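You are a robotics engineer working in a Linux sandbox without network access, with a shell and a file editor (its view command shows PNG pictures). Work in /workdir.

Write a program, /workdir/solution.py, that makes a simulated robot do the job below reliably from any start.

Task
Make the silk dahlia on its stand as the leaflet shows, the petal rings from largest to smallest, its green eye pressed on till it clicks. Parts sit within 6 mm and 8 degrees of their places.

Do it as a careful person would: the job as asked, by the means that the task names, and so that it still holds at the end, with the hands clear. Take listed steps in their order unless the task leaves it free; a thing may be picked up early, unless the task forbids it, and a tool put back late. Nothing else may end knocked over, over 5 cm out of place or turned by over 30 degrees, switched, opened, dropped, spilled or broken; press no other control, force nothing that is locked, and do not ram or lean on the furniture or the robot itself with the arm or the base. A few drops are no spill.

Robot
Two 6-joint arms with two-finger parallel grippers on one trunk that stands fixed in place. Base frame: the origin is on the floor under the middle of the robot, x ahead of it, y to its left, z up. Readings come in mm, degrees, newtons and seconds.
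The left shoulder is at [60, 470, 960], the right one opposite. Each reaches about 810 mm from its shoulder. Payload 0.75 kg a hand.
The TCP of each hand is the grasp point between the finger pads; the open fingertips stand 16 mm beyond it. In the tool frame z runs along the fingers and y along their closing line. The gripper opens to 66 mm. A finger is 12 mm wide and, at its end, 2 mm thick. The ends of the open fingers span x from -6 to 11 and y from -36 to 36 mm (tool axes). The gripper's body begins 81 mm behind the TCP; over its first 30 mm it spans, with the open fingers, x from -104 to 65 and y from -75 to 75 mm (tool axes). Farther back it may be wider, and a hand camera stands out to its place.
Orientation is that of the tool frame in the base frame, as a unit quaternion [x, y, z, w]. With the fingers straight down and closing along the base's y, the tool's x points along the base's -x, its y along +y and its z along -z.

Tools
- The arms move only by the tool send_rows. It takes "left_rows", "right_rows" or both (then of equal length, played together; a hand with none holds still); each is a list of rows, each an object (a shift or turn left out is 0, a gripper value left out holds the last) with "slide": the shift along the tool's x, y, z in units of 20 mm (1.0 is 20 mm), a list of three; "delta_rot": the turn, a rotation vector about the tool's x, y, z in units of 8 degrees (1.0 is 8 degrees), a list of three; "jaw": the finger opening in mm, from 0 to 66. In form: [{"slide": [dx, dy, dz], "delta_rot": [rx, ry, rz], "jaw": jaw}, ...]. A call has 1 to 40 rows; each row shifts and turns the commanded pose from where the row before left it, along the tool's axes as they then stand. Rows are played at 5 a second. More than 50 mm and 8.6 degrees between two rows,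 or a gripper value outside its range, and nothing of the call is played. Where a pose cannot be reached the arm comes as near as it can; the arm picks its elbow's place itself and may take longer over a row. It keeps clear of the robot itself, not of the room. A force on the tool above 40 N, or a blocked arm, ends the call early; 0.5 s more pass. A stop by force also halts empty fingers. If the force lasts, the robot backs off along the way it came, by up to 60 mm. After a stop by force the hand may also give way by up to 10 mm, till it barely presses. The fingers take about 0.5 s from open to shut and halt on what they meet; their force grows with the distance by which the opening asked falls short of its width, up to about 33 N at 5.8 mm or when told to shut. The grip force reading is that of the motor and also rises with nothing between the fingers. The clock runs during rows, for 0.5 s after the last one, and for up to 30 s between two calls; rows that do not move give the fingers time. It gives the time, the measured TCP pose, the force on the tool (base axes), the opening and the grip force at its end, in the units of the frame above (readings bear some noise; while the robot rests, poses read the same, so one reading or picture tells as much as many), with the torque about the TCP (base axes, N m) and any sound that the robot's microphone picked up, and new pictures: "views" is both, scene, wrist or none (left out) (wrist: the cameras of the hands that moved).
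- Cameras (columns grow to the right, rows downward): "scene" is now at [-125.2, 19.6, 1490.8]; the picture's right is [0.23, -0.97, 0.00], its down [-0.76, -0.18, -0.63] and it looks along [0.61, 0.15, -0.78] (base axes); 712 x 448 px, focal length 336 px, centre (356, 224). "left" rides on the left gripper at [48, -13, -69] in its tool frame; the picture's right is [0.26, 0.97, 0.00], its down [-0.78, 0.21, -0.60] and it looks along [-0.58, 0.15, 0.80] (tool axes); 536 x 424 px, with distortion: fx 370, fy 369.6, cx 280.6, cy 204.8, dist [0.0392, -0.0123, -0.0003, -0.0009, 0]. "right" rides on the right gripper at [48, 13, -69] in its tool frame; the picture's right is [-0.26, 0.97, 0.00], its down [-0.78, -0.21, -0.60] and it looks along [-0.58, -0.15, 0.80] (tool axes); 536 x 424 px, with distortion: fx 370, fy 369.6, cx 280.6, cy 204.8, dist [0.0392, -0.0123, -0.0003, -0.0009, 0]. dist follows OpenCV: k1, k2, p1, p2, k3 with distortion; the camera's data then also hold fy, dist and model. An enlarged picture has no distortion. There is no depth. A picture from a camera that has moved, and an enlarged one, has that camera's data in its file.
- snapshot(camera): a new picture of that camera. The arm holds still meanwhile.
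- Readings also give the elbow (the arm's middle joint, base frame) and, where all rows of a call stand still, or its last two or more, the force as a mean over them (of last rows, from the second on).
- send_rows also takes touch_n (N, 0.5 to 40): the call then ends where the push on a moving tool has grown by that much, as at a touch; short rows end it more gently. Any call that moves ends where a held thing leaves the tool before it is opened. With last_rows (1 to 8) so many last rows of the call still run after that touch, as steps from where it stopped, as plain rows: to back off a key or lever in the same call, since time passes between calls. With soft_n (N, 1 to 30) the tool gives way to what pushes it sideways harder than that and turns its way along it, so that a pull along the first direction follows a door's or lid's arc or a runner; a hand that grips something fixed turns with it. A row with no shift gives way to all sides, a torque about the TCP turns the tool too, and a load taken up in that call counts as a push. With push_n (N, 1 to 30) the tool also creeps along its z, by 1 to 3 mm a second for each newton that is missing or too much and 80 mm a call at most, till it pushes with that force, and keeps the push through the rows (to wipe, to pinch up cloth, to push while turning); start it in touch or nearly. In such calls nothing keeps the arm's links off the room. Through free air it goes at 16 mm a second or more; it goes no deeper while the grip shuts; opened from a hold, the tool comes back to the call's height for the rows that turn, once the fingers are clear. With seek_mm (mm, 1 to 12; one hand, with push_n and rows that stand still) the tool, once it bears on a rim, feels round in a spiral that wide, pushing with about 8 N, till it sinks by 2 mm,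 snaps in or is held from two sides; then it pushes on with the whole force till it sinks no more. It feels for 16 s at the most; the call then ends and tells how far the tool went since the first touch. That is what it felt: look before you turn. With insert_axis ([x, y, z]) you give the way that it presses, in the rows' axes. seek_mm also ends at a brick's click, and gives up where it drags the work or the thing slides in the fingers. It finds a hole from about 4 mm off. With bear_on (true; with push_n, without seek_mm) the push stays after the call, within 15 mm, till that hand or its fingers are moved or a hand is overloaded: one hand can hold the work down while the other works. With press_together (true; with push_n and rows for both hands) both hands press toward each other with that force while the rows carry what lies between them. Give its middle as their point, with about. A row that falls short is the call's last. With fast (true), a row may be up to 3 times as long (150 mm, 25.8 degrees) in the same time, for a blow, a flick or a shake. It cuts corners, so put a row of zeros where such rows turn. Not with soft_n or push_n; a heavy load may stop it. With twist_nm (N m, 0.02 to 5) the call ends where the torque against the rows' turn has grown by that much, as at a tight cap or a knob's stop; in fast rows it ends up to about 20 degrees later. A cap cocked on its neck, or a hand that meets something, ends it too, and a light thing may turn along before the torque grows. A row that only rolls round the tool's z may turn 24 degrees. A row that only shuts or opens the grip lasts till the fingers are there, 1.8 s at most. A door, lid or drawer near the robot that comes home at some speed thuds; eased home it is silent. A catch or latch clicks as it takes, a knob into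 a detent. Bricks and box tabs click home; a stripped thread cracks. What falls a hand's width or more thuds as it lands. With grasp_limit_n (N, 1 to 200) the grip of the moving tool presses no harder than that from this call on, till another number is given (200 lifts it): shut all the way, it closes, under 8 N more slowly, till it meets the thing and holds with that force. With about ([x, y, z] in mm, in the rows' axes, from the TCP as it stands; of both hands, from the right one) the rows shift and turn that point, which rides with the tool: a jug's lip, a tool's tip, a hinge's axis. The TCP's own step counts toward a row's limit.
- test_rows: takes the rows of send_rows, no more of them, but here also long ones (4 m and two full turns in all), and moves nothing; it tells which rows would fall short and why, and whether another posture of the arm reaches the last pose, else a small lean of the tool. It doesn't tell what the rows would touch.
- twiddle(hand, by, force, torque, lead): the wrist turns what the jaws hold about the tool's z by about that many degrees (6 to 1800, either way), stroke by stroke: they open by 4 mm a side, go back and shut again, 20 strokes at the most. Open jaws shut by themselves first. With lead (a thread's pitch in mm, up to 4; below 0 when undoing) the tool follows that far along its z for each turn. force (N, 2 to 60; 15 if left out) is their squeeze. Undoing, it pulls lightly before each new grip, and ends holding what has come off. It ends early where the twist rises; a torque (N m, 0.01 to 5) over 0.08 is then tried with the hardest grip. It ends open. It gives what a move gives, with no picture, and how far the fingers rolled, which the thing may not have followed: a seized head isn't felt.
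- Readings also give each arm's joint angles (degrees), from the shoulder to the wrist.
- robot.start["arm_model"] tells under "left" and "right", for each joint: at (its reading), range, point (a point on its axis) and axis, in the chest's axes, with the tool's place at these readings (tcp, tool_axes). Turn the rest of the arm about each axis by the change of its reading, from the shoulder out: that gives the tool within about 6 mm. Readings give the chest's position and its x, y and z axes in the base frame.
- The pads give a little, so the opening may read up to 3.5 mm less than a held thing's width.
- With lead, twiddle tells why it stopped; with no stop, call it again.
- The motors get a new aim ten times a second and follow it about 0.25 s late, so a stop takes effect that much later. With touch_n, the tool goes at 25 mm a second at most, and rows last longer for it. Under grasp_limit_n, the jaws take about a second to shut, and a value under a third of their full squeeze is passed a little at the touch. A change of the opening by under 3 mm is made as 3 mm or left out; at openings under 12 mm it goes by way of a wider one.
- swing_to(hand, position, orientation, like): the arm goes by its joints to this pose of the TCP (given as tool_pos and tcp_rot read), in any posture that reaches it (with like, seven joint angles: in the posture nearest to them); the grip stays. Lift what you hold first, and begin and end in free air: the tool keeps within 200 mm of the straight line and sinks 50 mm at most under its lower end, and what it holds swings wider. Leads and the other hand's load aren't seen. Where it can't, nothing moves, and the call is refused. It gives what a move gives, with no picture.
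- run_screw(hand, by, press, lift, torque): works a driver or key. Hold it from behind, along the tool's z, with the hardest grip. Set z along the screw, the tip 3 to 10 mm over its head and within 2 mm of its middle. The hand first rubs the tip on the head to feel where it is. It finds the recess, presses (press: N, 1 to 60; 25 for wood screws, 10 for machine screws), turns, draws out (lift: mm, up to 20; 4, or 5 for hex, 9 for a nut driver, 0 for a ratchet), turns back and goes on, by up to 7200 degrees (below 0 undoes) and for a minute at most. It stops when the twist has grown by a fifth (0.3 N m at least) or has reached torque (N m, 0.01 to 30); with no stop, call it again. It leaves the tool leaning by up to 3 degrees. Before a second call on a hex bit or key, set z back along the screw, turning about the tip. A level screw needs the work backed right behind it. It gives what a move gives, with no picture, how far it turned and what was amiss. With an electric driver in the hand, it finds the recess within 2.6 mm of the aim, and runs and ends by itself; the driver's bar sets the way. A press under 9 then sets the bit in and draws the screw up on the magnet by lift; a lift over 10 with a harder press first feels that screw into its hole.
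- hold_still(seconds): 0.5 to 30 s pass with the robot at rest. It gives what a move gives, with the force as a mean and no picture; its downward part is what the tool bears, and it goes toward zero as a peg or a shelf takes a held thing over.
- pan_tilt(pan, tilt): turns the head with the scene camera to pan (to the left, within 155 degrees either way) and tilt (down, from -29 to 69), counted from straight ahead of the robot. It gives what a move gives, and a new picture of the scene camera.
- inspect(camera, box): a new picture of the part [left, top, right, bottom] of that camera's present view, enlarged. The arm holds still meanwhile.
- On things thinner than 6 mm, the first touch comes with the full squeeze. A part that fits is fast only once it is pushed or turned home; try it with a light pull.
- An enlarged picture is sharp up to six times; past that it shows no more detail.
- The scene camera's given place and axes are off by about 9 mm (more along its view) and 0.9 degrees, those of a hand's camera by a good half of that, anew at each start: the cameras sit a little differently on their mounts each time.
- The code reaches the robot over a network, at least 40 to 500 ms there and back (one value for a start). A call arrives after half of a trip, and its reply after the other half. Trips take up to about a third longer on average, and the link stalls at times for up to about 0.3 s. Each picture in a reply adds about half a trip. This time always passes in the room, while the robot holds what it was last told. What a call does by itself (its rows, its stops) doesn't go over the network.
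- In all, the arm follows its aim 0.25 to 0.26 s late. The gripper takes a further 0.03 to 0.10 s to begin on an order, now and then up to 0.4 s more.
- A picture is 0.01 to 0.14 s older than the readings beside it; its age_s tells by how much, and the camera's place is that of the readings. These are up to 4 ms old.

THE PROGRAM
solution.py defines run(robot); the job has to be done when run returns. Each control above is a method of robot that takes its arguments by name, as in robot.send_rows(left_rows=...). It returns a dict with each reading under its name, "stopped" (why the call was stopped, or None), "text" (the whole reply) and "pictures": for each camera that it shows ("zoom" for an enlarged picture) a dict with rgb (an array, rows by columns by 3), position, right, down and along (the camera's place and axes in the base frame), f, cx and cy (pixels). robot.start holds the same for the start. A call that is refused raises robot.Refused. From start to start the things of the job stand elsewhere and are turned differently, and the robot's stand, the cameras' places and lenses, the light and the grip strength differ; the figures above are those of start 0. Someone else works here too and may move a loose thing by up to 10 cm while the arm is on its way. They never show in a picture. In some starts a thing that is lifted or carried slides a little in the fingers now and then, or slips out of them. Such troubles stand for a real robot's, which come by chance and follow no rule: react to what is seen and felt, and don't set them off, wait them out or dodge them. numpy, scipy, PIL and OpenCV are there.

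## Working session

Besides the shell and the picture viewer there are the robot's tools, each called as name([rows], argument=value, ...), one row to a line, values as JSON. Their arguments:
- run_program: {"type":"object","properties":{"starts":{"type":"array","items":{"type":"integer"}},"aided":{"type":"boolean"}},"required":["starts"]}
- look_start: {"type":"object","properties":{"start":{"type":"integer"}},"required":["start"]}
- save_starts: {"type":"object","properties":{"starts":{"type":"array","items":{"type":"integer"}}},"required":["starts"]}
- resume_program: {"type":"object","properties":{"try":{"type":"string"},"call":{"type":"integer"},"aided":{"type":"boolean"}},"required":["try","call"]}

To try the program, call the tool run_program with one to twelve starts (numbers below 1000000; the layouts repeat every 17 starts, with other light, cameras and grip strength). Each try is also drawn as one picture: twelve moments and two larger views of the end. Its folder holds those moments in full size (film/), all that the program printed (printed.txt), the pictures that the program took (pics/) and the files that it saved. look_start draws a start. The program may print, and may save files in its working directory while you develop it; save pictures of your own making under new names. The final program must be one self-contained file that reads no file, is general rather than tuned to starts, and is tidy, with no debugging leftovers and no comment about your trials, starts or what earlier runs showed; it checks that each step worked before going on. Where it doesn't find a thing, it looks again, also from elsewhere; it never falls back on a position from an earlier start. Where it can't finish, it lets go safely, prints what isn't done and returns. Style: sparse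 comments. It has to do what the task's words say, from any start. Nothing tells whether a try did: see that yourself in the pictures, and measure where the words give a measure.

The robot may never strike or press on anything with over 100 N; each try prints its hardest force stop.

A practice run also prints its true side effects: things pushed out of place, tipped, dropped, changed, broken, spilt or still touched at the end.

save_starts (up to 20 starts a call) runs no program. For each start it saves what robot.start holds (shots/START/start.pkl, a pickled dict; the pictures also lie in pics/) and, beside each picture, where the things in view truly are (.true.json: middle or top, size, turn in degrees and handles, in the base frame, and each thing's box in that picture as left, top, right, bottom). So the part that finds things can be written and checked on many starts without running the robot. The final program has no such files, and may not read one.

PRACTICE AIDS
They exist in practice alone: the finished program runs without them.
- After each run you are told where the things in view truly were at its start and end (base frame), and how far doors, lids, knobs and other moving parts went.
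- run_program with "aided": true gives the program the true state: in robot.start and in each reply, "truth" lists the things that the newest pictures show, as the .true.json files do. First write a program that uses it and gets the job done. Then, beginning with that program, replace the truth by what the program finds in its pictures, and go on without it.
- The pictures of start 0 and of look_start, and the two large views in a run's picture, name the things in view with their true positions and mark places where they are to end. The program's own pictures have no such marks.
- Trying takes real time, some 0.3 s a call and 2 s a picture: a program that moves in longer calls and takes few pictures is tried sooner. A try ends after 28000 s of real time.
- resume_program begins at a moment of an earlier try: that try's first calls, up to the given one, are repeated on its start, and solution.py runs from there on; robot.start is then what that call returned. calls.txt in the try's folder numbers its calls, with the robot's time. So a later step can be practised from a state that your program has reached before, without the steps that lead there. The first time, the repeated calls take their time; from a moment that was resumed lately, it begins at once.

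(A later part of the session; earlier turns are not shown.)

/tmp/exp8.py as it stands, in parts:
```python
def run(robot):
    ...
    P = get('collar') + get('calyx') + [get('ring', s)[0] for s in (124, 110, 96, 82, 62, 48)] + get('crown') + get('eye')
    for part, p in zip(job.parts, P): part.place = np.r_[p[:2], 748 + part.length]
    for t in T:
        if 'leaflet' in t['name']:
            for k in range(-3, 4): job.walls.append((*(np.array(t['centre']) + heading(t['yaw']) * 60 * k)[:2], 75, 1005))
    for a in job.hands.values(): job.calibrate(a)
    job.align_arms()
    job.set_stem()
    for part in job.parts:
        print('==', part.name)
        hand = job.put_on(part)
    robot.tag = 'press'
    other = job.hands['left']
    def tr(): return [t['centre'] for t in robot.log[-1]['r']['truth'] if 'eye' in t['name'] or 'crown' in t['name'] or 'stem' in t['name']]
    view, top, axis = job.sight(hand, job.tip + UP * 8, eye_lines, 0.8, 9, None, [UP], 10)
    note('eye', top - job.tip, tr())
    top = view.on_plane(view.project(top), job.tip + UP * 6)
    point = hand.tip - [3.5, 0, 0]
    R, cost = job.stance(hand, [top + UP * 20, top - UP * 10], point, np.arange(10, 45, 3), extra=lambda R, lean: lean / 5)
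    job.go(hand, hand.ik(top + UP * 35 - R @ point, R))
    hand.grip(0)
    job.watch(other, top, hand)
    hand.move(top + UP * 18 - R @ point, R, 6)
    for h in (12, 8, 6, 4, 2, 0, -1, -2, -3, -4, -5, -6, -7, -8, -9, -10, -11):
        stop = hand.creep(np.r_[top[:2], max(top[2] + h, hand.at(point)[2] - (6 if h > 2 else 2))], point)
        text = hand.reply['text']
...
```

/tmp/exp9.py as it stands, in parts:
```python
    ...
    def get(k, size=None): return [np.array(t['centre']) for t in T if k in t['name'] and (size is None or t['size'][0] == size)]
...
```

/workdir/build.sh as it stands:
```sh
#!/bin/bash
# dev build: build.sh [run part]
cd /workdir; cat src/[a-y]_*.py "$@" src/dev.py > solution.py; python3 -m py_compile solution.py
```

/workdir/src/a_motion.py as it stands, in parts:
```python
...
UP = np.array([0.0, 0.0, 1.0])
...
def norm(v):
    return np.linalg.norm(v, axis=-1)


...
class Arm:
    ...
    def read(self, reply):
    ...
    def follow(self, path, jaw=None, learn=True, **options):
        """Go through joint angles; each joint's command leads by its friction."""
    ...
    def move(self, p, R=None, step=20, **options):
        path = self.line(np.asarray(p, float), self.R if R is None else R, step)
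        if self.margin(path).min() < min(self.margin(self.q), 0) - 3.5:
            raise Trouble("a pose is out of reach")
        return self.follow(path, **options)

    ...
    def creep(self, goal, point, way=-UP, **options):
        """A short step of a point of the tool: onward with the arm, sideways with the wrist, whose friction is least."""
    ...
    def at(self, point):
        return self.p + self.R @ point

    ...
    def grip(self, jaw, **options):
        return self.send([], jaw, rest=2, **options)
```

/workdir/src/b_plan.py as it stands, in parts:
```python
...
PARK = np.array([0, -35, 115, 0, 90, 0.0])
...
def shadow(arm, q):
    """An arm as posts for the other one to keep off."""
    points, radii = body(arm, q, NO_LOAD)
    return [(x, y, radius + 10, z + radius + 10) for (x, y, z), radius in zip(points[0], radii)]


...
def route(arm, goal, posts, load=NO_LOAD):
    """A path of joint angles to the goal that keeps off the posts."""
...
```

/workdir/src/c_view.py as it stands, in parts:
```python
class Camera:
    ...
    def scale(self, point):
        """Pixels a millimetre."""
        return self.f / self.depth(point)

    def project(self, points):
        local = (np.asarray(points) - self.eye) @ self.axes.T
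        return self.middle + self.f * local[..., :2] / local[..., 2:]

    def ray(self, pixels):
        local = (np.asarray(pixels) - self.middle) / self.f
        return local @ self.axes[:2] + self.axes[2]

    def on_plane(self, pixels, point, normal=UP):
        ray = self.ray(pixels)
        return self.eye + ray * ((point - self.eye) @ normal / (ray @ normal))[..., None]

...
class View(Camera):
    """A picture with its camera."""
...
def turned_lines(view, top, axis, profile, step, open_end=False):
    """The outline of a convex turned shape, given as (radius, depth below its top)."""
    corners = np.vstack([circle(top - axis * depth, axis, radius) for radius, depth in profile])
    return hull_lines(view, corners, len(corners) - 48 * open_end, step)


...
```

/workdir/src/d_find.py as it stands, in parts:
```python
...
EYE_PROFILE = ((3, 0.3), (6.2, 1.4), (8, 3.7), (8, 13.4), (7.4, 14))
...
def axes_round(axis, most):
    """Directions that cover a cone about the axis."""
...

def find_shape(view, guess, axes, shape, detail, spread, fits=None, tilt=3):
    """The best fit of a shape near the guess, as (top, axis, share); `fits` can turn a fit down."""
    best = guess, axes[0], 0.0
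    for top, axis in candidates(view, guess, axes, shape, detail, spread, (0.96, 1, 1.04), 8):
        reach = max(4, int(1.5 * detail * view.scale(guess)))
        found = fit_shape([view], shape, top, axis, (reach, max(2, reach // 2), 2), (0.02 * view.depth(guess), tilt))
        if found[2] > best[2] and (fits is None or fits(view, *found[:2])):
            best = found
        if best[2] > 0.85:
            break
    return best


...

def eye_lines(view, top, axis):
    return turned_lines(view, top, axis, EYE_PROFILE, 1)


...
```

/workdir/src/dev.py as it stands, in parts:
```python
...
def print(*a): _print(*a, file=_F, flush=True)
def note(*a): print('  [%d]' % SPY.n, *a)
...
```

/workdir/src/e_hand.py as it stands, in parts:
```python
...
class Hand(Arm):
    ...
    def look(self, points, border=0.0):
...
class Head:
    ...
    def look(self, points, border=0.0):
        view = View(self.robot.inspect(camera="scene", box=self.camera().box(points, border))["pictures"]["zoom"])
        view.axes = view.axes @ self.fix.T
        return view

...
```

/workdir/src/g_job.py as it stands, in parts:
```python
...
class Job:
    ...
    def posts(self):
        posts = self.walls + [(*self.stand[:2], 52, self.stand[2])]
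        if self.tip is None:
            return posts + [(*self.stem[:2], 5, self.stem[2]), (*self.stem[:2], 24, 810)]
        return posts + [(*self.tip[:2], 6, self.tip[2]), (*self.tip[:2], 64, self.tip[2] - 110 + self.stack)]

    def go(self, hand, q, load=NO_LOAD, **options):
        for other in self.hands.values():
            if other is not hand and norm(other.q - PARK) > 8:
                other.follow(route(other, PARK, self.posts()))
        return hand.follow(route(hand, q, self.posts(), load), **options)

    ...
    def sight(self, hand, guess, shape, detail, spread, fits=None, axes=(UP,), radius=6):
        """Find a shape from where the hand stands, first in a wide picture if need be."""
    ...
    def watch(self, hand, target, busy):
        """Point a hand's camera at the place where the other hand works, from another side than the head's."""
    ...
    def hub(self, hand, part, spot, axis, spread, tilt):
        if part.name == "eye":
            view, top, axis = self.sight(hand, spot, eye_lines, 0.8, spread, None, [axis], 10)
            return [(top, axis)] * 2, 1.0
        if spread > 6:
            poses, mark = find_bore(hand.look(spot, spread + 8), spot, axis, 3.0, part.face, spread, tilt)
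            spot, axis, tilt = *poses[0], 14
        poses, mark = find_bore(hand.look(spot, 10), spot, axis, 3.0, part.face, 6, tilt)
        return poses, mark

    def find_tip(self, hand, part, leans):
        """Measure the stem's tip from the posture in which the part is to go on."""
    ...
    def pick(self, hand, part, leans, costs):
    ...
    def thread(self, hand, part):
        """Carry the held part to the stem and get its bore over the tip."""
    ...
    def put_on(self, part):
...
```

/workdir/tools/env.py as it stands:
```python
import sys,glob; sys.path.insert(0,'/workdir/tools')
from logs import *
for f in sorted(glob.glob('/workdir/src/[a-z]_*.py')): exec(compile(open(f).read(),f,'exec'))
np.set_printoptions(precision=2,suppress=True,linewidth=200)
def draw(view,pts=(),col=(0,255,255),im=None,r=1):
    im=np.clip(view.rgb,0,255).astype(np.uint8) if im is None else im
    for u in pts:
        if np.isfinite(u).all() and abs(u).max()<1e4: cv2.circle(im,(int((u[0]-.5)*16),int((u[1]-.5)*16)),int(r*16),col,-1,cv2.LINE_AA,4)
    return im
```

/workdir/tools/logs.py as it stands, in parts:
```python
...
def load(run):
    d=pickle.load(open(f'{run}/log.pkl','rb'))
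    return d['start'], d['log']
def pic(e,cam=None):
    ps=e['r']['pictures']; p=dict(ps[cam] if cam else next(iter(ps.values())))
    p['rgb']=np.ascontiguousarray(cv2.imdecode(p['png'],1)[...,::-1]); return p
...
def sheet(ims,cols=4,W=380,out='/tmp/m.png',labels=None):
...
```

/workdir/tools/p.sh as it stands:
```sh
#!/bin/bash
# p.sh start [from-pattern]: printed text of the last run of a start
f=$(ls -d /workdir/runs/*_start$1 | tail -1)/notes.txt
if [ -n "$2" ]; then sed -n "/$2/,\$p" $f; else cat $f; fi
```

View /tmp/m.png

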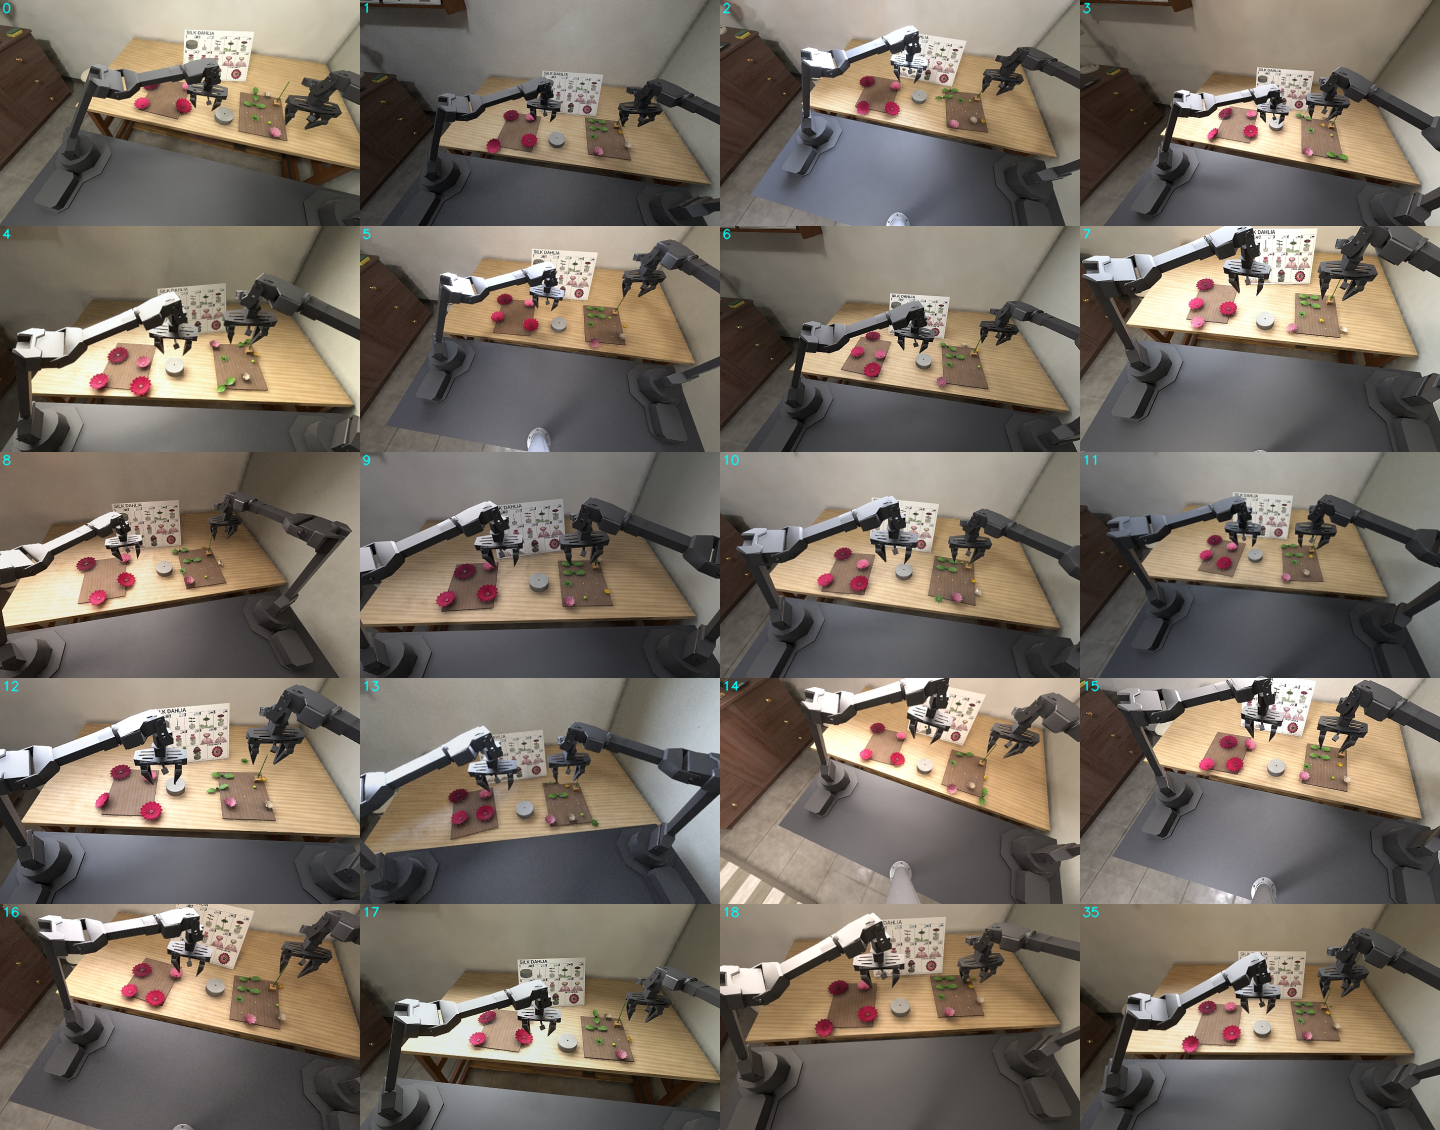

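```bash
cd /workdir && python3 - <<'EOF'
s=open('src/d_find.py').read()
s=s.replace('''def eye_lines(view, top, axis):
    return turned_lines(view, top, axis, EYE_PROFILE, 1)
''','''def eye_lines(view, middle, axis):
    return turned_lines(view, middle + 7 * axis, axis, EYE_PROFILE, 1)


def find_eye(view, middle, axes, spread, tilt):
    """Fit the eye's outline to the patch of its own hue."""
    hue, saturation, _ = cv2.split(cv2.cvtColor(view.rgb / 255, cv2.COLOR_RGB2HSV))
    rows, columns = np.indices(hue.shape)
    near = norm(np.dstack([columns, rows]) - view.project(middle)) < (spread + 4) * view.scale(middle)
    lime = near & (np.abs(hue - 74) < 17) & (saturation > 0.4)
    if not lime.any():
        return middle, axes[0], 0.0
    patch = copy.copy(view)
    likeness = np.clip(1.6 - np.abs(hue - np.median(hue[lime])) / 11, 0, 1) * np.clip((saturation - 0.15) / 0.2, 0, 1)
    patch.rgb = np.dstack([120 * cv2.GaussianBlur(likeness, (0, 0), 1)] * 3)
    return find_shape(patch, middle, axes, eye_lines, 0.8, spread, tilt=tilt)
''')
open('src/d_find.py','w').write(s)
s=open('src/a_motion.py').read()
s='import copy\n\n'+s
open('src/a_motion.py','w').write(s)
s=open('src/g_job.py').read()
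s=s.replace('''            view, top, axis = self.sight(hand, spot, eye_lines, 0.8, spread, None, [axis], 10)
            return [(top, axis)] * 2, 1.0
''','''            middle = spot - 7 * axis
            if spread > 6:
                middle = find_eye(hand.look(middle, spread + 10), middle, [axis], spread, 5)[0]
            middle, axis, share = find_eye(hand.look(middle, 15), middle, axes_round(axis, min(tilt, 14)), 6, 8)
            return [(middle + 7 * axis, axis)] * 2, share
''')
open('src/g_job.py','w').write(s)
s=open('/tmp/exp8.py').read()
s=s.replace('''    view, top, axis = job.sight(hand, job.tip + UP * 8, eye_lines, 0.8, 9, None, [UP], 10)
    note('eye', top - job.tip, tr())
    top = view.on_plane(view.project(top), job.tip + UP * 6)
''','''    poses, mark = job.hub(hand, part, job.tip + UP * 6, UP, 6, 14); top, axis = poses[0]
    note('eye', top - job.tip, axis, mark, tr())
''')
open('/tmp/exp8.py','w').write(s)
EOF
cat > /tmp/e.py <<'EOF'
exec(open('/workdir/tools/env.py').read())
ims=[]
for run,ns in (('runs/031_start9',(644,646,648)),('runs/032_start9',(642,644,646,651))):
    s,L=load(run)
    for e in L:
        if e['n'] in ns:
            v=View(pic(e)); r=L[e['n']-2]['r'] if 'right_tool_pos' not in e['r'] else e['r']
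            R=Rotation.from_quat(r['right_tcp_rot']).as_matrix(); p=np.array(r['right_tool_pos'])
            g=v.eye+v.ray(v.size/2)*94; ax=R@[np.sin(.32),0,-np.cos(.32)]
            top,axis,share=find_eye(v,g,axes_round(ax,14),6,8)
            a=R.T@axis; print(e['n'],R.T@(top-axis*7-p),np.degrees([np.arctan2(a[0],-a[2]),a[1]]),'%.2f'%share)
EOF
python3 /tmp/e.py; ./build.sh /tmp/exp8.py
```

```text
644 [ 2.06 -0.53 21.73] [16.76 -3.72] 0.78
646 [ 1.95 -0.29 22.  ] [16.64 -4.19] 0.76
648 [ 1.86 -1.05 21.99] [16.77 -3.43] 0.67
642 [ 1.95 -1.23 19.72] [16.7   0.31] 0.76
644 [ 2.06 -1.09 20.28] [16.5   0.19] 0.75
646 [ 1.57 -1.29 21.47] [14.62 -2.19] 0.60
651 [ 2.2  -1.13 20.15] [16.8   0.17] 0.73
```

run_program(starts=[9], aided=true)

```text
start 9: the program ran to its end; ended at 931 s after 649 calls; force stops 0; side effects: dahlia button is still touched; picture: runs/034_start9/film.png
truly, at the start (base frame, mm): flower stand middle [457.0, -10.0, 760.0], turned 129.0 degrees; dahlia stem middle [558.0, -321.0, 837.0], turned -91.0 degrees; dahlia leaf collar middle [521.0, -202.0, 757.0], turned -91.0 degrees; dahlia leaf collar middle [588.0, -203.0, 757.0], turned -91.0 degrees; dahlia calyx middle [453.0, -161.0, 754.0], turned -91.0 degrees; petal ring middle [547.0, 394.0, 754.0], turned -87.0 degrees; petal ring middle [397.0, 243.0, 758.0], turned -65.0 degrees; petal ring middle [367.0, 434.0, 760.0], turned -52.0 degrees; petal ring middle [580.0, 260.0, 761.0], turned 171.0 degrees; petal ring middle [336.0, -147.0, 762.0], turned 101.0 degrees; petal ring middle [608.0, -351.0, 760.0], turned -51.0 degrees; stamen crown middle [394.0, -346.0, 755.0], turned -153.0 degrees; flower eye middle [361.0, -231.0, 755.0], turned 22.0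 degrees; dahlia trimmings board middle [472.0, -241.0, 757.0], turned -91.0 degrees; dahlia parts board middle [468.0, 334.0, 747.0], turned -87.0 degrees
truly, at the end (base frame, mm): flower stand middle [457.0, -10.0, 760.0], turned 129.0 degrees; dahlia stem middle [457.0, -8.0, 835.0], turned 98.0 degrees; dahlia leaf collar middle [457.0, -9.0, 811.0], turned -115.0 degrees; dahlia leaf collar middle [457.0, -8.0, 829.0], turned 29.0 degrees; dahlia calyx middle [457.0, -8.0, 844.0], turned -137.0 degrees; petal ring middle [457.0, -8.0, 856.0], turned 22.0 degrees; petal ring middle [457.0, -8.0, 869.0], turned 144.0 degrees; petal ring middle [457.0, -7.0, 881.0], turned 96.0 degrees; petal ring middle [457.0, -6.0, 891.0], turned 90.0 degrees; petal ring middle [457.0, -6.0, 900.0], turned 41.0 degrees; petal ring middle [457.0, -6.0, 907.0], turned -10.0 degrees; stamen crown middle [457.0, -6.0, 911.0], turned 107.0 degrees; flower eye middle [459.0, -4.0, 971.0], turned 166.0 degrees; dahlia trimmings board middle [472.0, -241.0, 757.0], turned -91.0 degrees; dahlia leaflet middle [780.0, 40.0, 873.0], turned -80.0 degrees; dahlia parts board middle [468.0, 334.0, 747.0], turned -87.0 degrees
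 = self.thread(hand, part)
  File "solution.py", line 1106, in thread
    end, now = self.in_hand(hand)
               ~~~~~~~~~~~~^^^^^^
  File "solution.py", line 1089, in in_hand
    raise Trouble(f"the {part.name} sits badly in the fingers")
<run_path>.Trouble: the eye sits badly in the fingers
```

```bash
cd /workdir; tools/p.sh 9 "== eye" | cut -c1-250
```

```text
== eye
   located [ 357.43 -234.03  758.85] tilt 0.3 agree 1.3
  [641] at [-0.55 -0.29 -0.74] up 0.5 [-1.  -1.2  2.3] True tilt 1 lean 18 cost 5.5
  [643] in hand [7.53 2.75 4.8 ] lean 19.4 side 19.8 mark 0.41 15.1
  [645] in hand [ 4.84 -0.03  8.71] lean 17.5 side -1.1 mark 0.75 15.1
  [649] in hand [6.7  3.02 5.79] lean 16.9 side 24.1 mark 0.39 15.1
Traceback (most recent call last):
  File "solution.py", line 1218, in run
    _run(SPY)
    ~~~~^^^^^
  File "solution.py", line 1162, in run
    hand = job.put_on(part)
  File "solution.py", line 1130, in put_on
    end = self.thread(hand, part)
  File "solution.py", line 1106, in thread
    end, now = self.in_hand(hand)
               ~~~~~~~~~~~~^^^^^^
  File "solution.py", line 1089, in in_hand
    raise Trouble(f"the {part.name} sits badly in the fingers")
<run_path>.Trouble: the eye sits badly in the fingers

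END calls 649 cpu 41
```

```bash
cd /workdir && cat > /tmp/e.py <<'EOF'
exec(open('/workdir/tools/env.py').read())
ims=[]
s,L=load('runs/034_start9')
for e in L:
    if e['n'] in (643,645,649):
        v=View(pic(e)); 
        hue, saturation, _ = cv2.split(cv2.cvtColor(v.rgb / 255, cv2.COLOR_RGB2HSV))
        lime=(np.abs(hue - 74) < 17) & (saturation > 0.4); print(np.percentile(hue[lime],[5,25,50,75,95]))
        likeness = np.clip(1.6 - np.abs(hue - np.median(hue[lime])) / 11, 0, 1) * np.clip((saturation - 0.15) / 0.2, 0, 1)
        ims+=[pic(e)['rgb'],(likeness*255).astype(np.uint8)]
sheet(ims,6,240)
EOF
python3 /tmp/e.py
```

```text
[68.66 69.68 70.   70.75 71.35]
[68.06 69.61 69.97 70.76 71.32]
[65.79 67.91 69.42 69.79 70.43]
```

View /tmp/m.png

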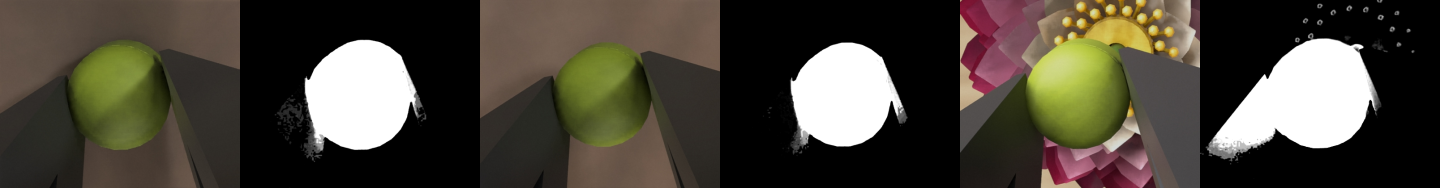

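```bash
cd /workdir && python3 - <<'EOF'
s=open('src/d_find.py').read()
s=s.replace('''    return find_shape(patch, middle, axes, eye_lines, 0.8, spread, tilt=tilt)
''','''    best = middle, axes[0], 0.0
    for axis in axes:
        found = find_shape(patch, middle, [axis], eye_lines, 0.8, spread, tilt=tilt, count=2)
        if found[2] > best[2] + 0.03:
            best = found
    return best
''').replace("fits=None, tilt=3):","fits=None, tilt=3, count=8):").replace("(0.96, 1, 1.04), 8):","(0.96, 1, 1.04), count):")
open('src/d_find.py','w').write(s)
s=open('/tmp/exp8.py').read()
s=s.replace("for part in job.parts:\n        print","for part in job.parts[-1:]:\n        print")
open('/tmp/exp8.py','w').write(s)
EOF
cat > /tmp/e.py <<'EOF'
exec(open('/workdir/tools/env.py').read())
import time
for run,ns in (('runs/034_start9',(643,645,649)),('runs/032_start9',(642,644,646,651))):
    s,L=load(run)
    for e in L:
        if e['n'] in ns:
            v=View(pic(e)); r=L[e['n']-2]['r'] if 'right_tool_pos' not in e['r'] else e['r']
            R=Rotation.from_quat(r['right_tcp_rot']).as_matrix(); p=np.array(r['right_tool_pos'])
            g=v.eye+v.ray(v.size/2)*94; ax=R@[np.sin(.32),0,-np.cos(.32)]; t=time.time()
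            top,axis,share=find_eye(v,g,axes_round(ax,14),6,8)
            a=R.T@axis; print(e['n'],R.T@(top-axis*7-p),np.degrees([np.arctan2(a[0],-a[2]),a[1]]),'%.2f'%share, '%.1f s'%(time.time()-t))
EOF
python3 /tmp/e.py; ./build.sh /tmp/exp8.py
```

```text
643 [ 3.14 -0.55 21.93] [17.5  -1.32] 0.77 0.2 s
645 [ 3.02 -0.81 22.58] [17.37 -1.33] 0.75 0.2 sTraceback (most recent call last):
  File "/tmp/e.py", line 8, in <module>
    R=Rotation.from_quat(r['right_tcp_rot']).as_matrix(); p=np.array(r['right_tool_pos'])
                         ~^^^^^^^^^^^^^^^^^
KeyError: 'right_tcp_rot'
```

run_program(starts=[9], aided=true)

```text
start 9: the program ran to its end; ended at 333 s after 230 calls; force stops 0; side effects: none; picture: runs/035_start9/film.png
truly, at the start (base frame, mm): flower stand middle [457.0, -10.0, 760.0], turned 129.0 degrees; dahlia stem middle [558.0, -321.0, 837.0], turned -91.0 degrees; dahlia leaf collar middle [521.0, -202.0, 757.0], turned -91.0 degrees; dahlia leaf collar middle [588.0, -203.0, 757.0], turned -91.0 degrees; dahlia calyx middle [453.0, -161.0, 754.0], turned -91.0 degrees; petal ring middle [547.0, 394.0, 754.0], turned -87.0 degrees; petal ring middle [397.0, 243.0, 758.0], turned -65.0 degrees; petal ring middle [367.0, 434.0, 760.0], turned -52.0 degrees; petal ring middle [580.0, 260.0, 761.0], turned 171.0 degrees; petal ring middle [336.0, -147.0, 762.0], turned 101.0 degrees; petal ring middle [608.0, -351.0, 760.0], turned -51.0 degrees; stamen crown middle [394.0, -346.0, 755.0], turned -153.0 degrees; flower eye middle [361.0, -231.0, 755.0], turned 22.0 degrees; dahlia trimmings board middle [472.0, -241.0, 757.0], turned -91.0 degrees; dahlia parts board middle [468.0, 334.0, 747.0], turned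 -87.0 degrees
truly, at the end (base frame, mm): flower stand middle [457.0, -10.0, 760.0], turned 129.0 degrees; dahlia stem middle [459.0, -10.0, 835.0], turned 138.0 degrees; dahlia leaf collar middle [521.0, -202.0, 757.0], turned -91.0 degrees; dahlia leaf collar middle [588.0, -203.0, 757.0], turned -91.0 degrees; dahlia calyx middle [453.0, -161.0, 754.0], turned -91.0 degrees; petal ring middle [547.0, 394.0, 754.0], turned -87.0 degrees; petal ring middle [397.0, 243.0, 758.0], turned -65.0 degrees; petal ring middle [367.0, 434.0, 760.0], turned -52.0 degrees; petal ring middle [580.0, 260.0, 761.0], turned 171.0 degrees; petal ring middle [336.0, -147.0, 762.0], turned 101.0 degrees; petal ring middle [608.0, -351.0, 760.0], turned -51.0 degrees; stamen crown middle [394.0, -346.0, 755.0], turned -153.0 degrees; flower eye middle [452.0, 25.0, 787.0], turned 132.0 degrees; dahlia parts board middle [468.0, 334.0, 747.0], turned -87.0 degrees
```

```bash
cd /workdir; tools/p.sh 9 "== eye" | cut -c1-250
```

```text
== eye
   crossing [456.81 -13.8  919.68] miss 0.14 angle 28 [-0.06 -0.03 -0.64]
   located [ 357.51 -234.15  759.19] tilt 0.5 agree 1.0
  [164] at [ 0.09 -0.26  1.09] up -0.9 [-2.  -1.8  0.9] True tilt 1 lean 30 cost 3.1
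  [166] in hand [5.22 0.14 7.89] lean 31.3 side 2.0 mark 0.80 15.1
  [168] in hand [5.01 0.03 8.29] lean 31.3 side 1.8 mark 0.80 15.1
  [170] in hand [5.08 0.   8.06] lean 31.0 side 1.1 mark 0.76 15.1
  [175] in hand [ 5.06 -0.01  8.1 ] lean 31.0 side 1.0 mark 0.73 15.1
  [175] hover [-0.42  0.23  7.24] [4.8 7.9 1.2] tilt 0.2
  [180] on [ 0.4  -0.07 -2.63] [4.5 7.3 3.6]
  [185] eye [-2.79 -0.9  13.96] [ 0.03 -0.08  1.  ] 0.9693877551020408 [[457.0, -10.0, 835.0], [394.0, -346.0, 755.0], [455.0, -10.0, 930.0]]
   watch 0.8138484117944565 [-28.07  28.96  68.47 -55.02  66.89 -97.31] 64.15051060982618
  [191] press 12 [-2.76 -1.8  30.01] [ 1.7  1.7 -1.2] None [[457.0, -10.0, 835.0], [394.0, -346.0, 755.0], [455.0, -10.0, 930.0]]
  [193] press 8 [-2.82 -1.43 23.09] [8.1 8.7 2.4] None [[457.0, -10.0, 835.0], [394.0, -346.0, 755.0], [455.0, -10.0, 930.0]]
  [195] press 6 [-2.68 -0.98 19.88] [7.5 8.5 1.5] None [[457.0, -10.0, 835.0], [394.0, -346.0, 755.0], [455.0, -10.0, 930.0]]
  [197] press 4 [-2.65 -0.51 20.18] [6.6 7.5 1.3] None [[457.0, -10.0, 835.0], [394.0, -346.0, 755.0], [455.0, -10.0, 930.0]]
  [199] press 2 [-3.33 -1.01 15.79] [7.2 8.7 0.6] None [[457.0, -10.0, 835.0], [394.0, -346.0, 755.0], [455.0, -10.0, 930.0]]
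  [201] press 0 [-3.13 -0.87 16.08] [5.1 5.8 0.8] None [[457.0, -10.0, 835.0], [394.0, -346.0, 755.0], [455.0, -10.0, 930.0]]
  [203] press -1 [-2.87 -0.99 13.28] [6.7 8.2 0.9] None [[457.0, -10.0, 835.0], [394.0, -346.0, 755.0], [457.0, -11.0, 930.0]]
  [205] press -2 [-3.09 -0.6  11.48] [7.  7.2 1.4] None [[459.0, -9.0, 835.0], [394.0, -346.0, 755.0], [458.0, -10.0, 929.0]]
  [207] press -3 [-2.44 -1.64 11.29] [7.2 7.9 2.9] None [[459.0, -10.0, 835.0], [394.0, -346.0, 755.0], [459.0, -11.0, 928.0]]
  [209] press -4 [-2.65 -0.81 11.48] [6.3 6.2 1.4] None [[459.0, -9.0, 835.0], [394.0, -346.0, 755.0], [459.0, -10.0, 929.0]]
  [211] press -5 [-2.85 -0.75 10.47] [6.7 7.5 1.6] None [[460.0, -10.0, 835.0], [394.0, -346.0, 755.0], [459.0, -10.0, 928.0]]
  [213] press -6 [-2.93 -0.53 10.27] [5.4 6.4 2.9] None [[460.0, -10.0, 835.0], [394.0, -346.0, 755.0], [459.0, -10.0, 928.0]]
  [215] press -7 [-2.87 -1.01 10.08] [5.5 7.6 4.4] None [[460.0, -10.0, 835.0], [394.0, -346.0, 755.0], [459.0, -11.0, 928.0]]
  [217] press -8 [-3.45 -0.64  9.69] [2.6 3.9 2. ] None [[460.0, -10.0, 835.0], [394.0, -346.0, 755.0], [459.0, -10.0, 928.0]]
  [219] press -9 [-3.35 -0.49  9.78] [1.5 3.3 2.8] None [[460.0, -10.0, 835.0], [394.0, -346.0, 755.0], [459.0, -10.0, 928.0]]
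  [221] press -10 [-2.89  0.35  9.67] [2.5 4.9 5.6] None [[460.0, -10.0, 835.0], [394.0, -346.0, 755.0], [459.0, -10.0, 928.0]]
  [223] press -11 [-5.9   1.56  6.39] [1.2 4.4 3.6] None [[461.0, -10.0, 835.0], [394.0, -346.0, 755.0], [459.0, -10.0, 928.0]]
  [224] SOUND  0.0], [0.0, 0.0, 1.0]] | head pan, tilt: [-0.1, 49.9] | heard: thud {'heard': 'thud'}
END calls 230 cpu 18
```

```bash
cd /workdir && cat > /tmp/e.py <<'EOF'
exec(open('/workdir/tools/env.py').read())
s,L=load('runs/035_start9')
ims=[];lab=[]
for e in L:
    if e['n'] in (184,185,191,199,203,205,207,211,217,221,223,226) and e['r']['pictures']: ims.append(pic(e)['rgb'][:,80:-80]); lab.append(e['n'])
sheet(ims,6,240,labels=lab)
for e in L[175:184]: print(e['n'],e['r'].get('right_tool_pos'),e['r'].get('right_contact_force'),e['r'].get('right_gripper_width'),[t['centre'] for t in e['r']['truth'] if 'eye' in t['name'] or 'stem' in t['name']])
print([t for t in L[184]['r']['truth'] if 'eye' in t['name']])
EOF
python3 /tmp/e.py
```

```text
176 [445.6, -6.7, 943.3] [4.7, 7.5, 0.0] 15.1 [[457.0, -10.0, 835.0], [457.0, -10.0, 931.0]]
177 [445.7, -7.1, 941.7] [3.9, 7.1, 0.7] 15.1 [[457.0, -10.0, 835.0], [457.0, -10.0, 930.0]]
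178 [446.0, -6.9, 941.3] [5.1, 8.7, 0.8] 15.1 [[457.0, -10.0, 835.0], [457.0, -10.0, 929.0]]
179 [446.4, -7.0, 940.5] [4.6, 9.3, 2.8] 15.1 [[458.0, -10.0, 835.0], [458.0, -10.0, 929.0]]
180 [446.3, -7.4, 939.8] [4.5, 7.3, 3.6] 15.1 [[458.0, -10.0, 835.0], [458.0, -10.0, 928.0]]
181 [445.7, -8.8, 939.7] [0.3, 0.1, -0.5] 28.1 [[457.0, -10.0, 835.0], [455.0, -10.0, 930.0]]
182 [444.3, -9.4, 966.8] [-1.7, -2.8, -2.4] 28.1 [[457.0, -10.0, 835.0], [455.0, -10.0, 930.0]]
183 [444.7, -9.3, 969.5] [-3.3, -3.9, -0.7] 60.1 [[457.0, -10.0, 835.0], [455.0, -10.0, 930.0]]
184 None None None [[457.0, -10.0, 835.0], [455.0, -10.0, 930.0]]
[{'name': 'flower eye', 'centre': [455.0, -10.0, 930.0], 'size': [16.0, 16.0, 14.0], 'yaw': 153.0, 'tilt': 6, 'foot_top_z': [922.0, 938.0]}]
```

View /tmp/m.png

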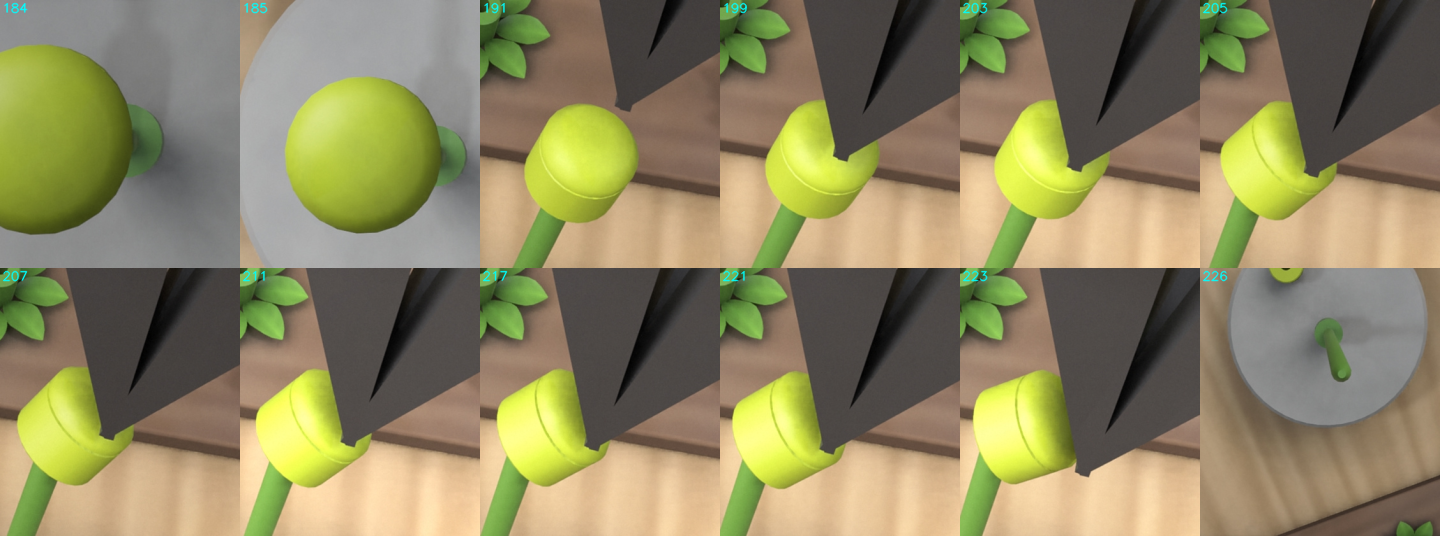

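```bash
cd /workdir
python3 - <<'EOF'
s=open('/tmp/exp8.py').read()
a=s.index("    for part in job.parts[-1:]")
s=s[:a]+'''    for part in job.parts[:-1] if FULL else []:
        job.put_on(part)
    part = job.parts[-1]; hand, other = job.hands['right'], job.hands['left']
    print('== eye')
    def tr(): return [(t['centre'], t.get('tilt')) for t in robot.log[-1]['r']['truth'] if 'eye' in t['name'] or 'crown' in t['name'] or 'stem' in t['name']]
    leans = np.arange(part.leans[0], part.leans[1] + 1, 3)
    job.pick(hand, part, leans, job.find_tip(hand, part, leans))
    hand.grip(0, grasp_limit_n=200)
    end = job.thread(hand, part)
    job.watch(other, job.tip, hand)
    for k in range(26):
        stop = hand.creep(np.r_[job.tip[:2], hand.at(end)[2] - 1.5], end)
        heard = hand.reply.get('heard')
        other.look(job.tip, 20)
        note('press', hand.at(end) - job.tip, hand.force, hand.width, stop, tr())
        if heard or hand.force[2] > 33 or stop: break
    hand.grip(28); note(tr())
    hand.move(hand.p + UP * 30); hand.grip(60); hand.look(job.tip, 20)
    other.look(job.tip, 20); note(tr())
    other.follow(route(other, PARK, job.posts() + shadow(hand, hand.q)))
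    job.go(hand, PARK)
    job.head.look(job.tip - UP * 70, 90)
FULL = False
'''
open('/tmp/exp8.py','w').write(s)
EOF
./build.sh /tmp/exp8.py
```

```text
(no output)
```

run_program(starts=[9], aided=true)

```text
start 9: the program ran to its end; ended at 326 s after 241 calls; force stops 0; side effects: none; picture: runs/036_start9/film.png
truly, at the start (base frame, mm): flower stand middle [457.0, -10.0, 760.0], turned 129.0 degrees; dahlia stem middle [558.0, -321.0, 837.0], turned -91.0 degrees; dahlia leaf collar middle [521.0, -202.0, 757.0], turned -91.0 degrees; dahlia leaf collar middle [588.0, -203.0, 757.0], turned -91.0 degrees; dahlia calyx middle [453.0, -161.0, 754.0], turned -91.0 degrees; petal ring middle [547.0, 394.0, 754.0], turned -87.0 degrees; petal ring middle [397.0, 243.0, 758.0], turned -65.0 degrees; petal ring middle [367.0, 434.0, 760.0], turned -52.0 degrees; petal ring middle [580.0, 260.0, 761.0], turned 171.0 degrees; petal ring middle [336.0, -147.0, 762.0], turned 101.0 degrees; petal ring middle [608.0, -351.0, 760.0], turned -51.0 degrees; stamen crown middle [394.0, -346.0, 755.0], turned -153.0 degrees; flower eye middle [361.0, -231.0, 755.0], turned 22.0 degrees; dahlia trimmings board middle [472.0, -241.0, 757.0], turned -91.0 degrees; dahlia parts board middle [468.0, 334.0, 747.0], turned -87.0 degrees
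truly, at the end (base frame, mm): flower stand middle [457.0, -10.0, 760.0], turned 129.0 degrees; dahlia stem middle [457.0, -11.0, 835.0], turned 138.0 degrees; dahlia leaf collar middle [521.0, -202.0, 757.0], turned -91.0 degrees; dahlia leaf collar middle [588.0, -203.0, 757.0], turned -91.0 degrees; dahlia calyx middle [453.0, -161.0, 754.0], turned -91.0 degrees; petal ring middle [547.0, 394.0, 754.0], turned -87.0 degrees; petal ring middle [397.0, 243.0, 758.0], turned -65.0 degrees; petal ring middle [367.0, 434.0, 760.0], turned -52.0 degrees; petal ring middle [580.0, 260.0, 761.0], turned 171.0 degrees; petal ring middle [336.0, -147.0, 762.0], turned 101.0 degrees; petal ring middle [608.0, -351.0, 760.0], turned -51.0 degrees; stamen crown middle [394.0, -346.0, 755.0], turned -153.0 degrees; flower eye middle [565.0, -49.0, 747.0], turned 159.0 degrees; dahlia parts board middle [468.0, 334.0, 747.0], turned -87.0 degrees
```

```bash
cd /workdir; tools/p.sh 9 "== eye" | cut -c1-250 | sed 's/(\[394.0, -346.0, 755.0\], None), //'
```

```text
== eye
   crossing [457.93 -13.79 920.16] miss 0.17 angle 30 [-0.06 -0.16  0.03]
   located [ 357.41 -234.42  758.95] tilt 0.4 agree 0.9
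  [163] at [-0.16 -0.01 -0.62] up 0.5 [-1.9 -1.8  1.7] True tilt 0 lean 30 cost 3.0
  [165] in hand [ 7.96  0.23 10.12] lean 29.6 side 1.7 mark 0.79 14.9
  [167] in hand [ 7.72  0.1  10.52] lean 29.1 side 1.0 mark 0.77 14.9
  [170] in hand [ 7.8   0.18 10.3 ] lean 29.6 side 1.8 mark 0.68 14.6
  [175] in hand [ 7.74  0.05 10.26] lean 28.7 side -0.1 mark 0.70 14.6
  [175] hover [ 0.22 -0.34  1.46] [6.9 4.9 0.9] tilt 2.2
  [180] on [-0.56  1.96 -0.35] [4.8 3.5 4.5]
   watch 0.48848712621841245 [ -28.76   42.47   43.39  -48.67   82.23 -102.11] 64.96021919658192
  [183] press [-1.3   1.03 -0.45] [4.9 4.8 7. ] 14.6 None [([456.0, -10.0, 835.0], 1), ([394.0, -346.0, 755.0], 0), ([457.0, -9.0, 930.0], 4)]
  [185] press [ 1.   -1.22 -0.33] [-1.  -1.1  6.5] 14.6 None [([457.0, -11.0, 835.0], 1), ([394.0, -346.0, 755.0], 0), ([459.0, -11.0, 930.0], 4)]
  [187] press [ 1.12 -1.08 -0.12] [2.2 1.7 4.2] 14.6 None [([457.0, -11.0, 835.0], 0), ([394.0, -346.0, 755.0], 0), ([459.0, -11.0, 931.0], 4)]
  [189] press [-0.43  2.34 -0.46] [3.3 3.3 7.8] 14.6 None [([457.0, -9.0, 835.0], 1), ([394.0, -346.0, 755.0], 0), ([458.0, -8.0, 930.0], 4)]
  [191] press [ 0.29  0.52 -0.45] [ 4.4  2.9 10. ] 14.6 None [([457.0, -10.0, 835.0], 0), ([394.0, -346.0, 755.0], 0), ([458.0, -10.0, 930.0], 4)]
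  [193] press [ 0.47  0.51 -0.45] [4.  3.6 9.4] 14.6 None [([457.0, -10.0, 835.0], 0), ([394.0, -346.0, 755.0], 0), ([458.0, -9.0, 930.0], 4)]
  [195] press [ 0.51  0.33 -0.45] [ 4.2  3.5 10.1] 14.6 None [([457.0, -10.0, 834.0], 0), ([394.0, -346.0, 755.0], 0), ([458.0, -10.0, 930.0], 5)]
  [197] press [-1.3  -1.19 -0.53] [-3.8 -1.4  7.2] 14.6 None [([456.0, -11.0, 834.0], 1), ([394.0, -346.0, 755.0], 0), ([456.0, -11.0, 930.0], 4)]
  [199] press [-0.08 -0.81 -0.35] [-3.1 -1.9  8. ] 14.6 None [([457.0, -11.0, 835.0], 1), ([394.0, -346.0, 755.0], 0), ([458.0, -11.0, 930.0], 5)]
  [201] press [ 0.16 -0.52 -0.33] [-2.  -1.2  9.1] 14.6 None [([457.0, -11.0, 835.0], 1), ([394.0, -346.0, 755.0], 0), ([458.0, -11.0, 930.0], 5)]
  [203] press [ 1.17  2.04 -0.35] [0.6 1.  9.6] 14.6 None [([457.0, -9.0, 835.0], 1), ([394.0, -346.0, 755.0], 0), ([459.0, -8.0, 930.0], 5)]
  [205] press [ 1.32  2.15 -0.45] [ 3.   2.1 12.6] 14.6 None [([457.0, -9.0, 834.0], 1), ([394.0, -346.0, 755.0], 0), ([459.0, -8.0, 930.0], 5)]
  [207] press [-1.42  0.17 -0.77] [-0.8 -1.3 12.7] 14.6 None [([456.0, -10.0, 834.0], 1), ([394.0, -346.0, 755.0], 0), ([456.0, -10.0, 930.0], 4)]
  [209] press [ 1.25  0.55 -0.68] [ 3.1  2.5 14.9] 14.6 None [([457.0, -10.0, 834.0], 0), ([394.0, -346.0, 755.0], 0), ([459.0, -9.0, 930.0], 4)]
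  [211] press [ 0.3  -0.22 -0.89] [ 2.6  3.5 14.3] 14.6 None [([457.0, -10.0, 834.0], 1), ([394.0, -346.0, 755.0], 0), ([458.0, -10.0, 930.0], 4)]
  [213] press [ 0.12 -0.25 -0.91] [ 0.1 -0.3 15.2] 14.6 None [([457.0, -10.0, 834.0], 1), ([394.0, -346.0, 755.0], 0), ([458.0, -10.0, 930.0], 4)]
  [215] press [ 0.63  0.7  -1.06] [ 1.9  2.5 15.3] 14.6 None [([457.0, -10.0, 834.0], 0), ([394.0, -346.0, 755.0], 0), ([458.0, -9.0, 930.0], 4)]
  [217] press [ 0.13  0.66 -1.17] [ 1.2  0.2 15.5] 14.6 None [([457.0, -10.0, 834.0], 1), ([394.0, -346.0, 755.0], 0), ([458.0, -9.0, 930.0], 3)]
  [219] press [ 0.13  0.13 -1.28] [ 1.3  1.2 17. ] 14.4 None [([457.0, -10.0, 834.0], 1), ([394.0, -346.0, 755.0], 0), ([458.0, -10.0, 930.0], 3)]
  [221] press [ 0.72  0.34 -1.29] [ 2.9  1.8 18. ] 14.4 None [([457.0, -10.0, 834.0], 0), ([394.0, -346.0, 755.0], 0), ([458.0, -10.0, 930.0], 3)]
  [223] press [ 0.83  0.38 -1.27] [ 3.1  2.9 20.2] 14.4 None [([457.0, -10.0, 834.0], 0), ([394.0, -346.0, 755.0], 0), ([458.0, -10.0, 930.0], 4)]
  [225] press [ 0.49  0.27 -1.37] [-0.8  0.3 19.2] 14.4 None [([457.0, -10.0, 834.0], 1), ([394.0, -346.0, 755.0], 0), ([458.0, -10.0, 930.0], 4)]
  [227] press [ 0.16  0.73 -1.34] [ 0.7  0.2 18.4] 14.4 None [([457.0, -10.0, 834.0], 1), ([394.0, -346.0, 755.0], 0), ([458.0, -9.0, 930.0], 4)]
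  [229] press [-0.51  1.2  -1.01] [ 3.1  2.9 20.6] 14.4 None [([456.0, -10.0, 834.0], 1), ([394.0, -346.0, 755.0], 0), ([457.0, -9.0, 930.0], 3)]
  [231] press [-0.7   0.62 -1.14] [-2.2 -2.2 21. ] 14.4 None [([456.0, -10.0, 834.0], 1), ([394.0, -346.0, 755.0], 0), ([456.0, -10.0, 930.0], 3)]
  [233] press [ 0.08  0.6  -1.16] [ 3.1  2.2 21.8] 14.4 None [([457.0, -10.0, 834.0], 1), ([394.0, -346.0, 755.0], 0), ([457.0, -10.0, 930.0], 3)]
  [234] SOUND , 0.0], [0.0, 0.0, 1.0]] | head pan, tilt: [0.1, 49.9] | heard: thud {'heard': 'thud'}
  [234] [([457.0, -11.0, 835.0], 1), ([394.0, -346.0, 755.0], 0), ([565.0, -48.0, 749.0], 173)]
  [238] [([457.0, -11.0, 835.0], 1), ([394.0, -346.0, 755.0], 0), ([565.0, -49.0, 747.0], 180)]
END calls 241 cpu 18
```

```bash
cd /workdir && cat > /tmp/e.py <<'EOF'
exec(open('/workdir/tools/env.py').read())
s,L=load('runs/036_start9')
ims=[];lab=[]
for e in L:
    if e['n'] in (165,175,183,195,233) and e['r']['pictures']: ims.append(pic(e)['rgb'][:,60:-60]); lab.append(e['n'])
sheet(ims,5,290,labels=lab)
for e in L[170:181]: print(e['n'],e['r'].get('right_tool_pos'),e['r'].get('right_contact_force'),[t['centre'] for t in e['r']['truth'] if 'eye' in t['name'] or 'stem' in t['name']])
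EOF
python3 /tmp/e.py
```

```text
171 [460.0, -19.9, 965.0] [7.0, 6.2, 0.5] [[458.0, -10.0, 835.0], [458.0, -10.0, 948.0]]
172 [459.6, -20.0, 961.2] [6.7, 6.6, 1.2] [[457.0, -10.0, 835.0], [457.0, -10.0, 944.0]]
173 [460.5, -19.6, 959.6] [4.4, 3.7, 0.1] [[457.0, -10.0, 835.0], [458.0, -9.0, 943.0]]
174 [460.6, -20.1, 949.2] [6.9, 4.9, 0.9] [[457.0, -10.0, 835.0], [458.0, -10.0, 932.0]]
175 None None [[457.0, -10.0, 835.0], [458.0, -10.0, 932.0]]
176 [460.6, -20.2, 949.4] [5.7, 5.3, 0.4] [[457.0, -10.0, 835.0], [458.0, -10.0, 932.0]]
177 [460.5, -20.2, 949.6] [2.3, 1.7, -0.4] [[457.0, -10.0, 835.0], [458.0, -10.0, 933.0]]
178 [461.5, -19.4, 948.0] [5.7, 4.7, 1.3] [[457.0, -10.0, 835.0], [459.0, -9.0, 931.0]]
179 [459.6, -19.7, 947.8] [-0.1, -0.5, 1.5] [[456.0, -10.0, 835.0], [457.0, -9.0, 931.0]]
180 [459.8, -18.4, 947.3] [4.8, 3.5, 4.5] [[456.0, -9.0, 835.0], [457.0, -8.0, 931.0]]
181 [459.8, -18.6, 947.3] [4.1, 3.4, 4.0] [[456.0, -10.0, 835.0], [457.0, -8.0, 931.0]]
```

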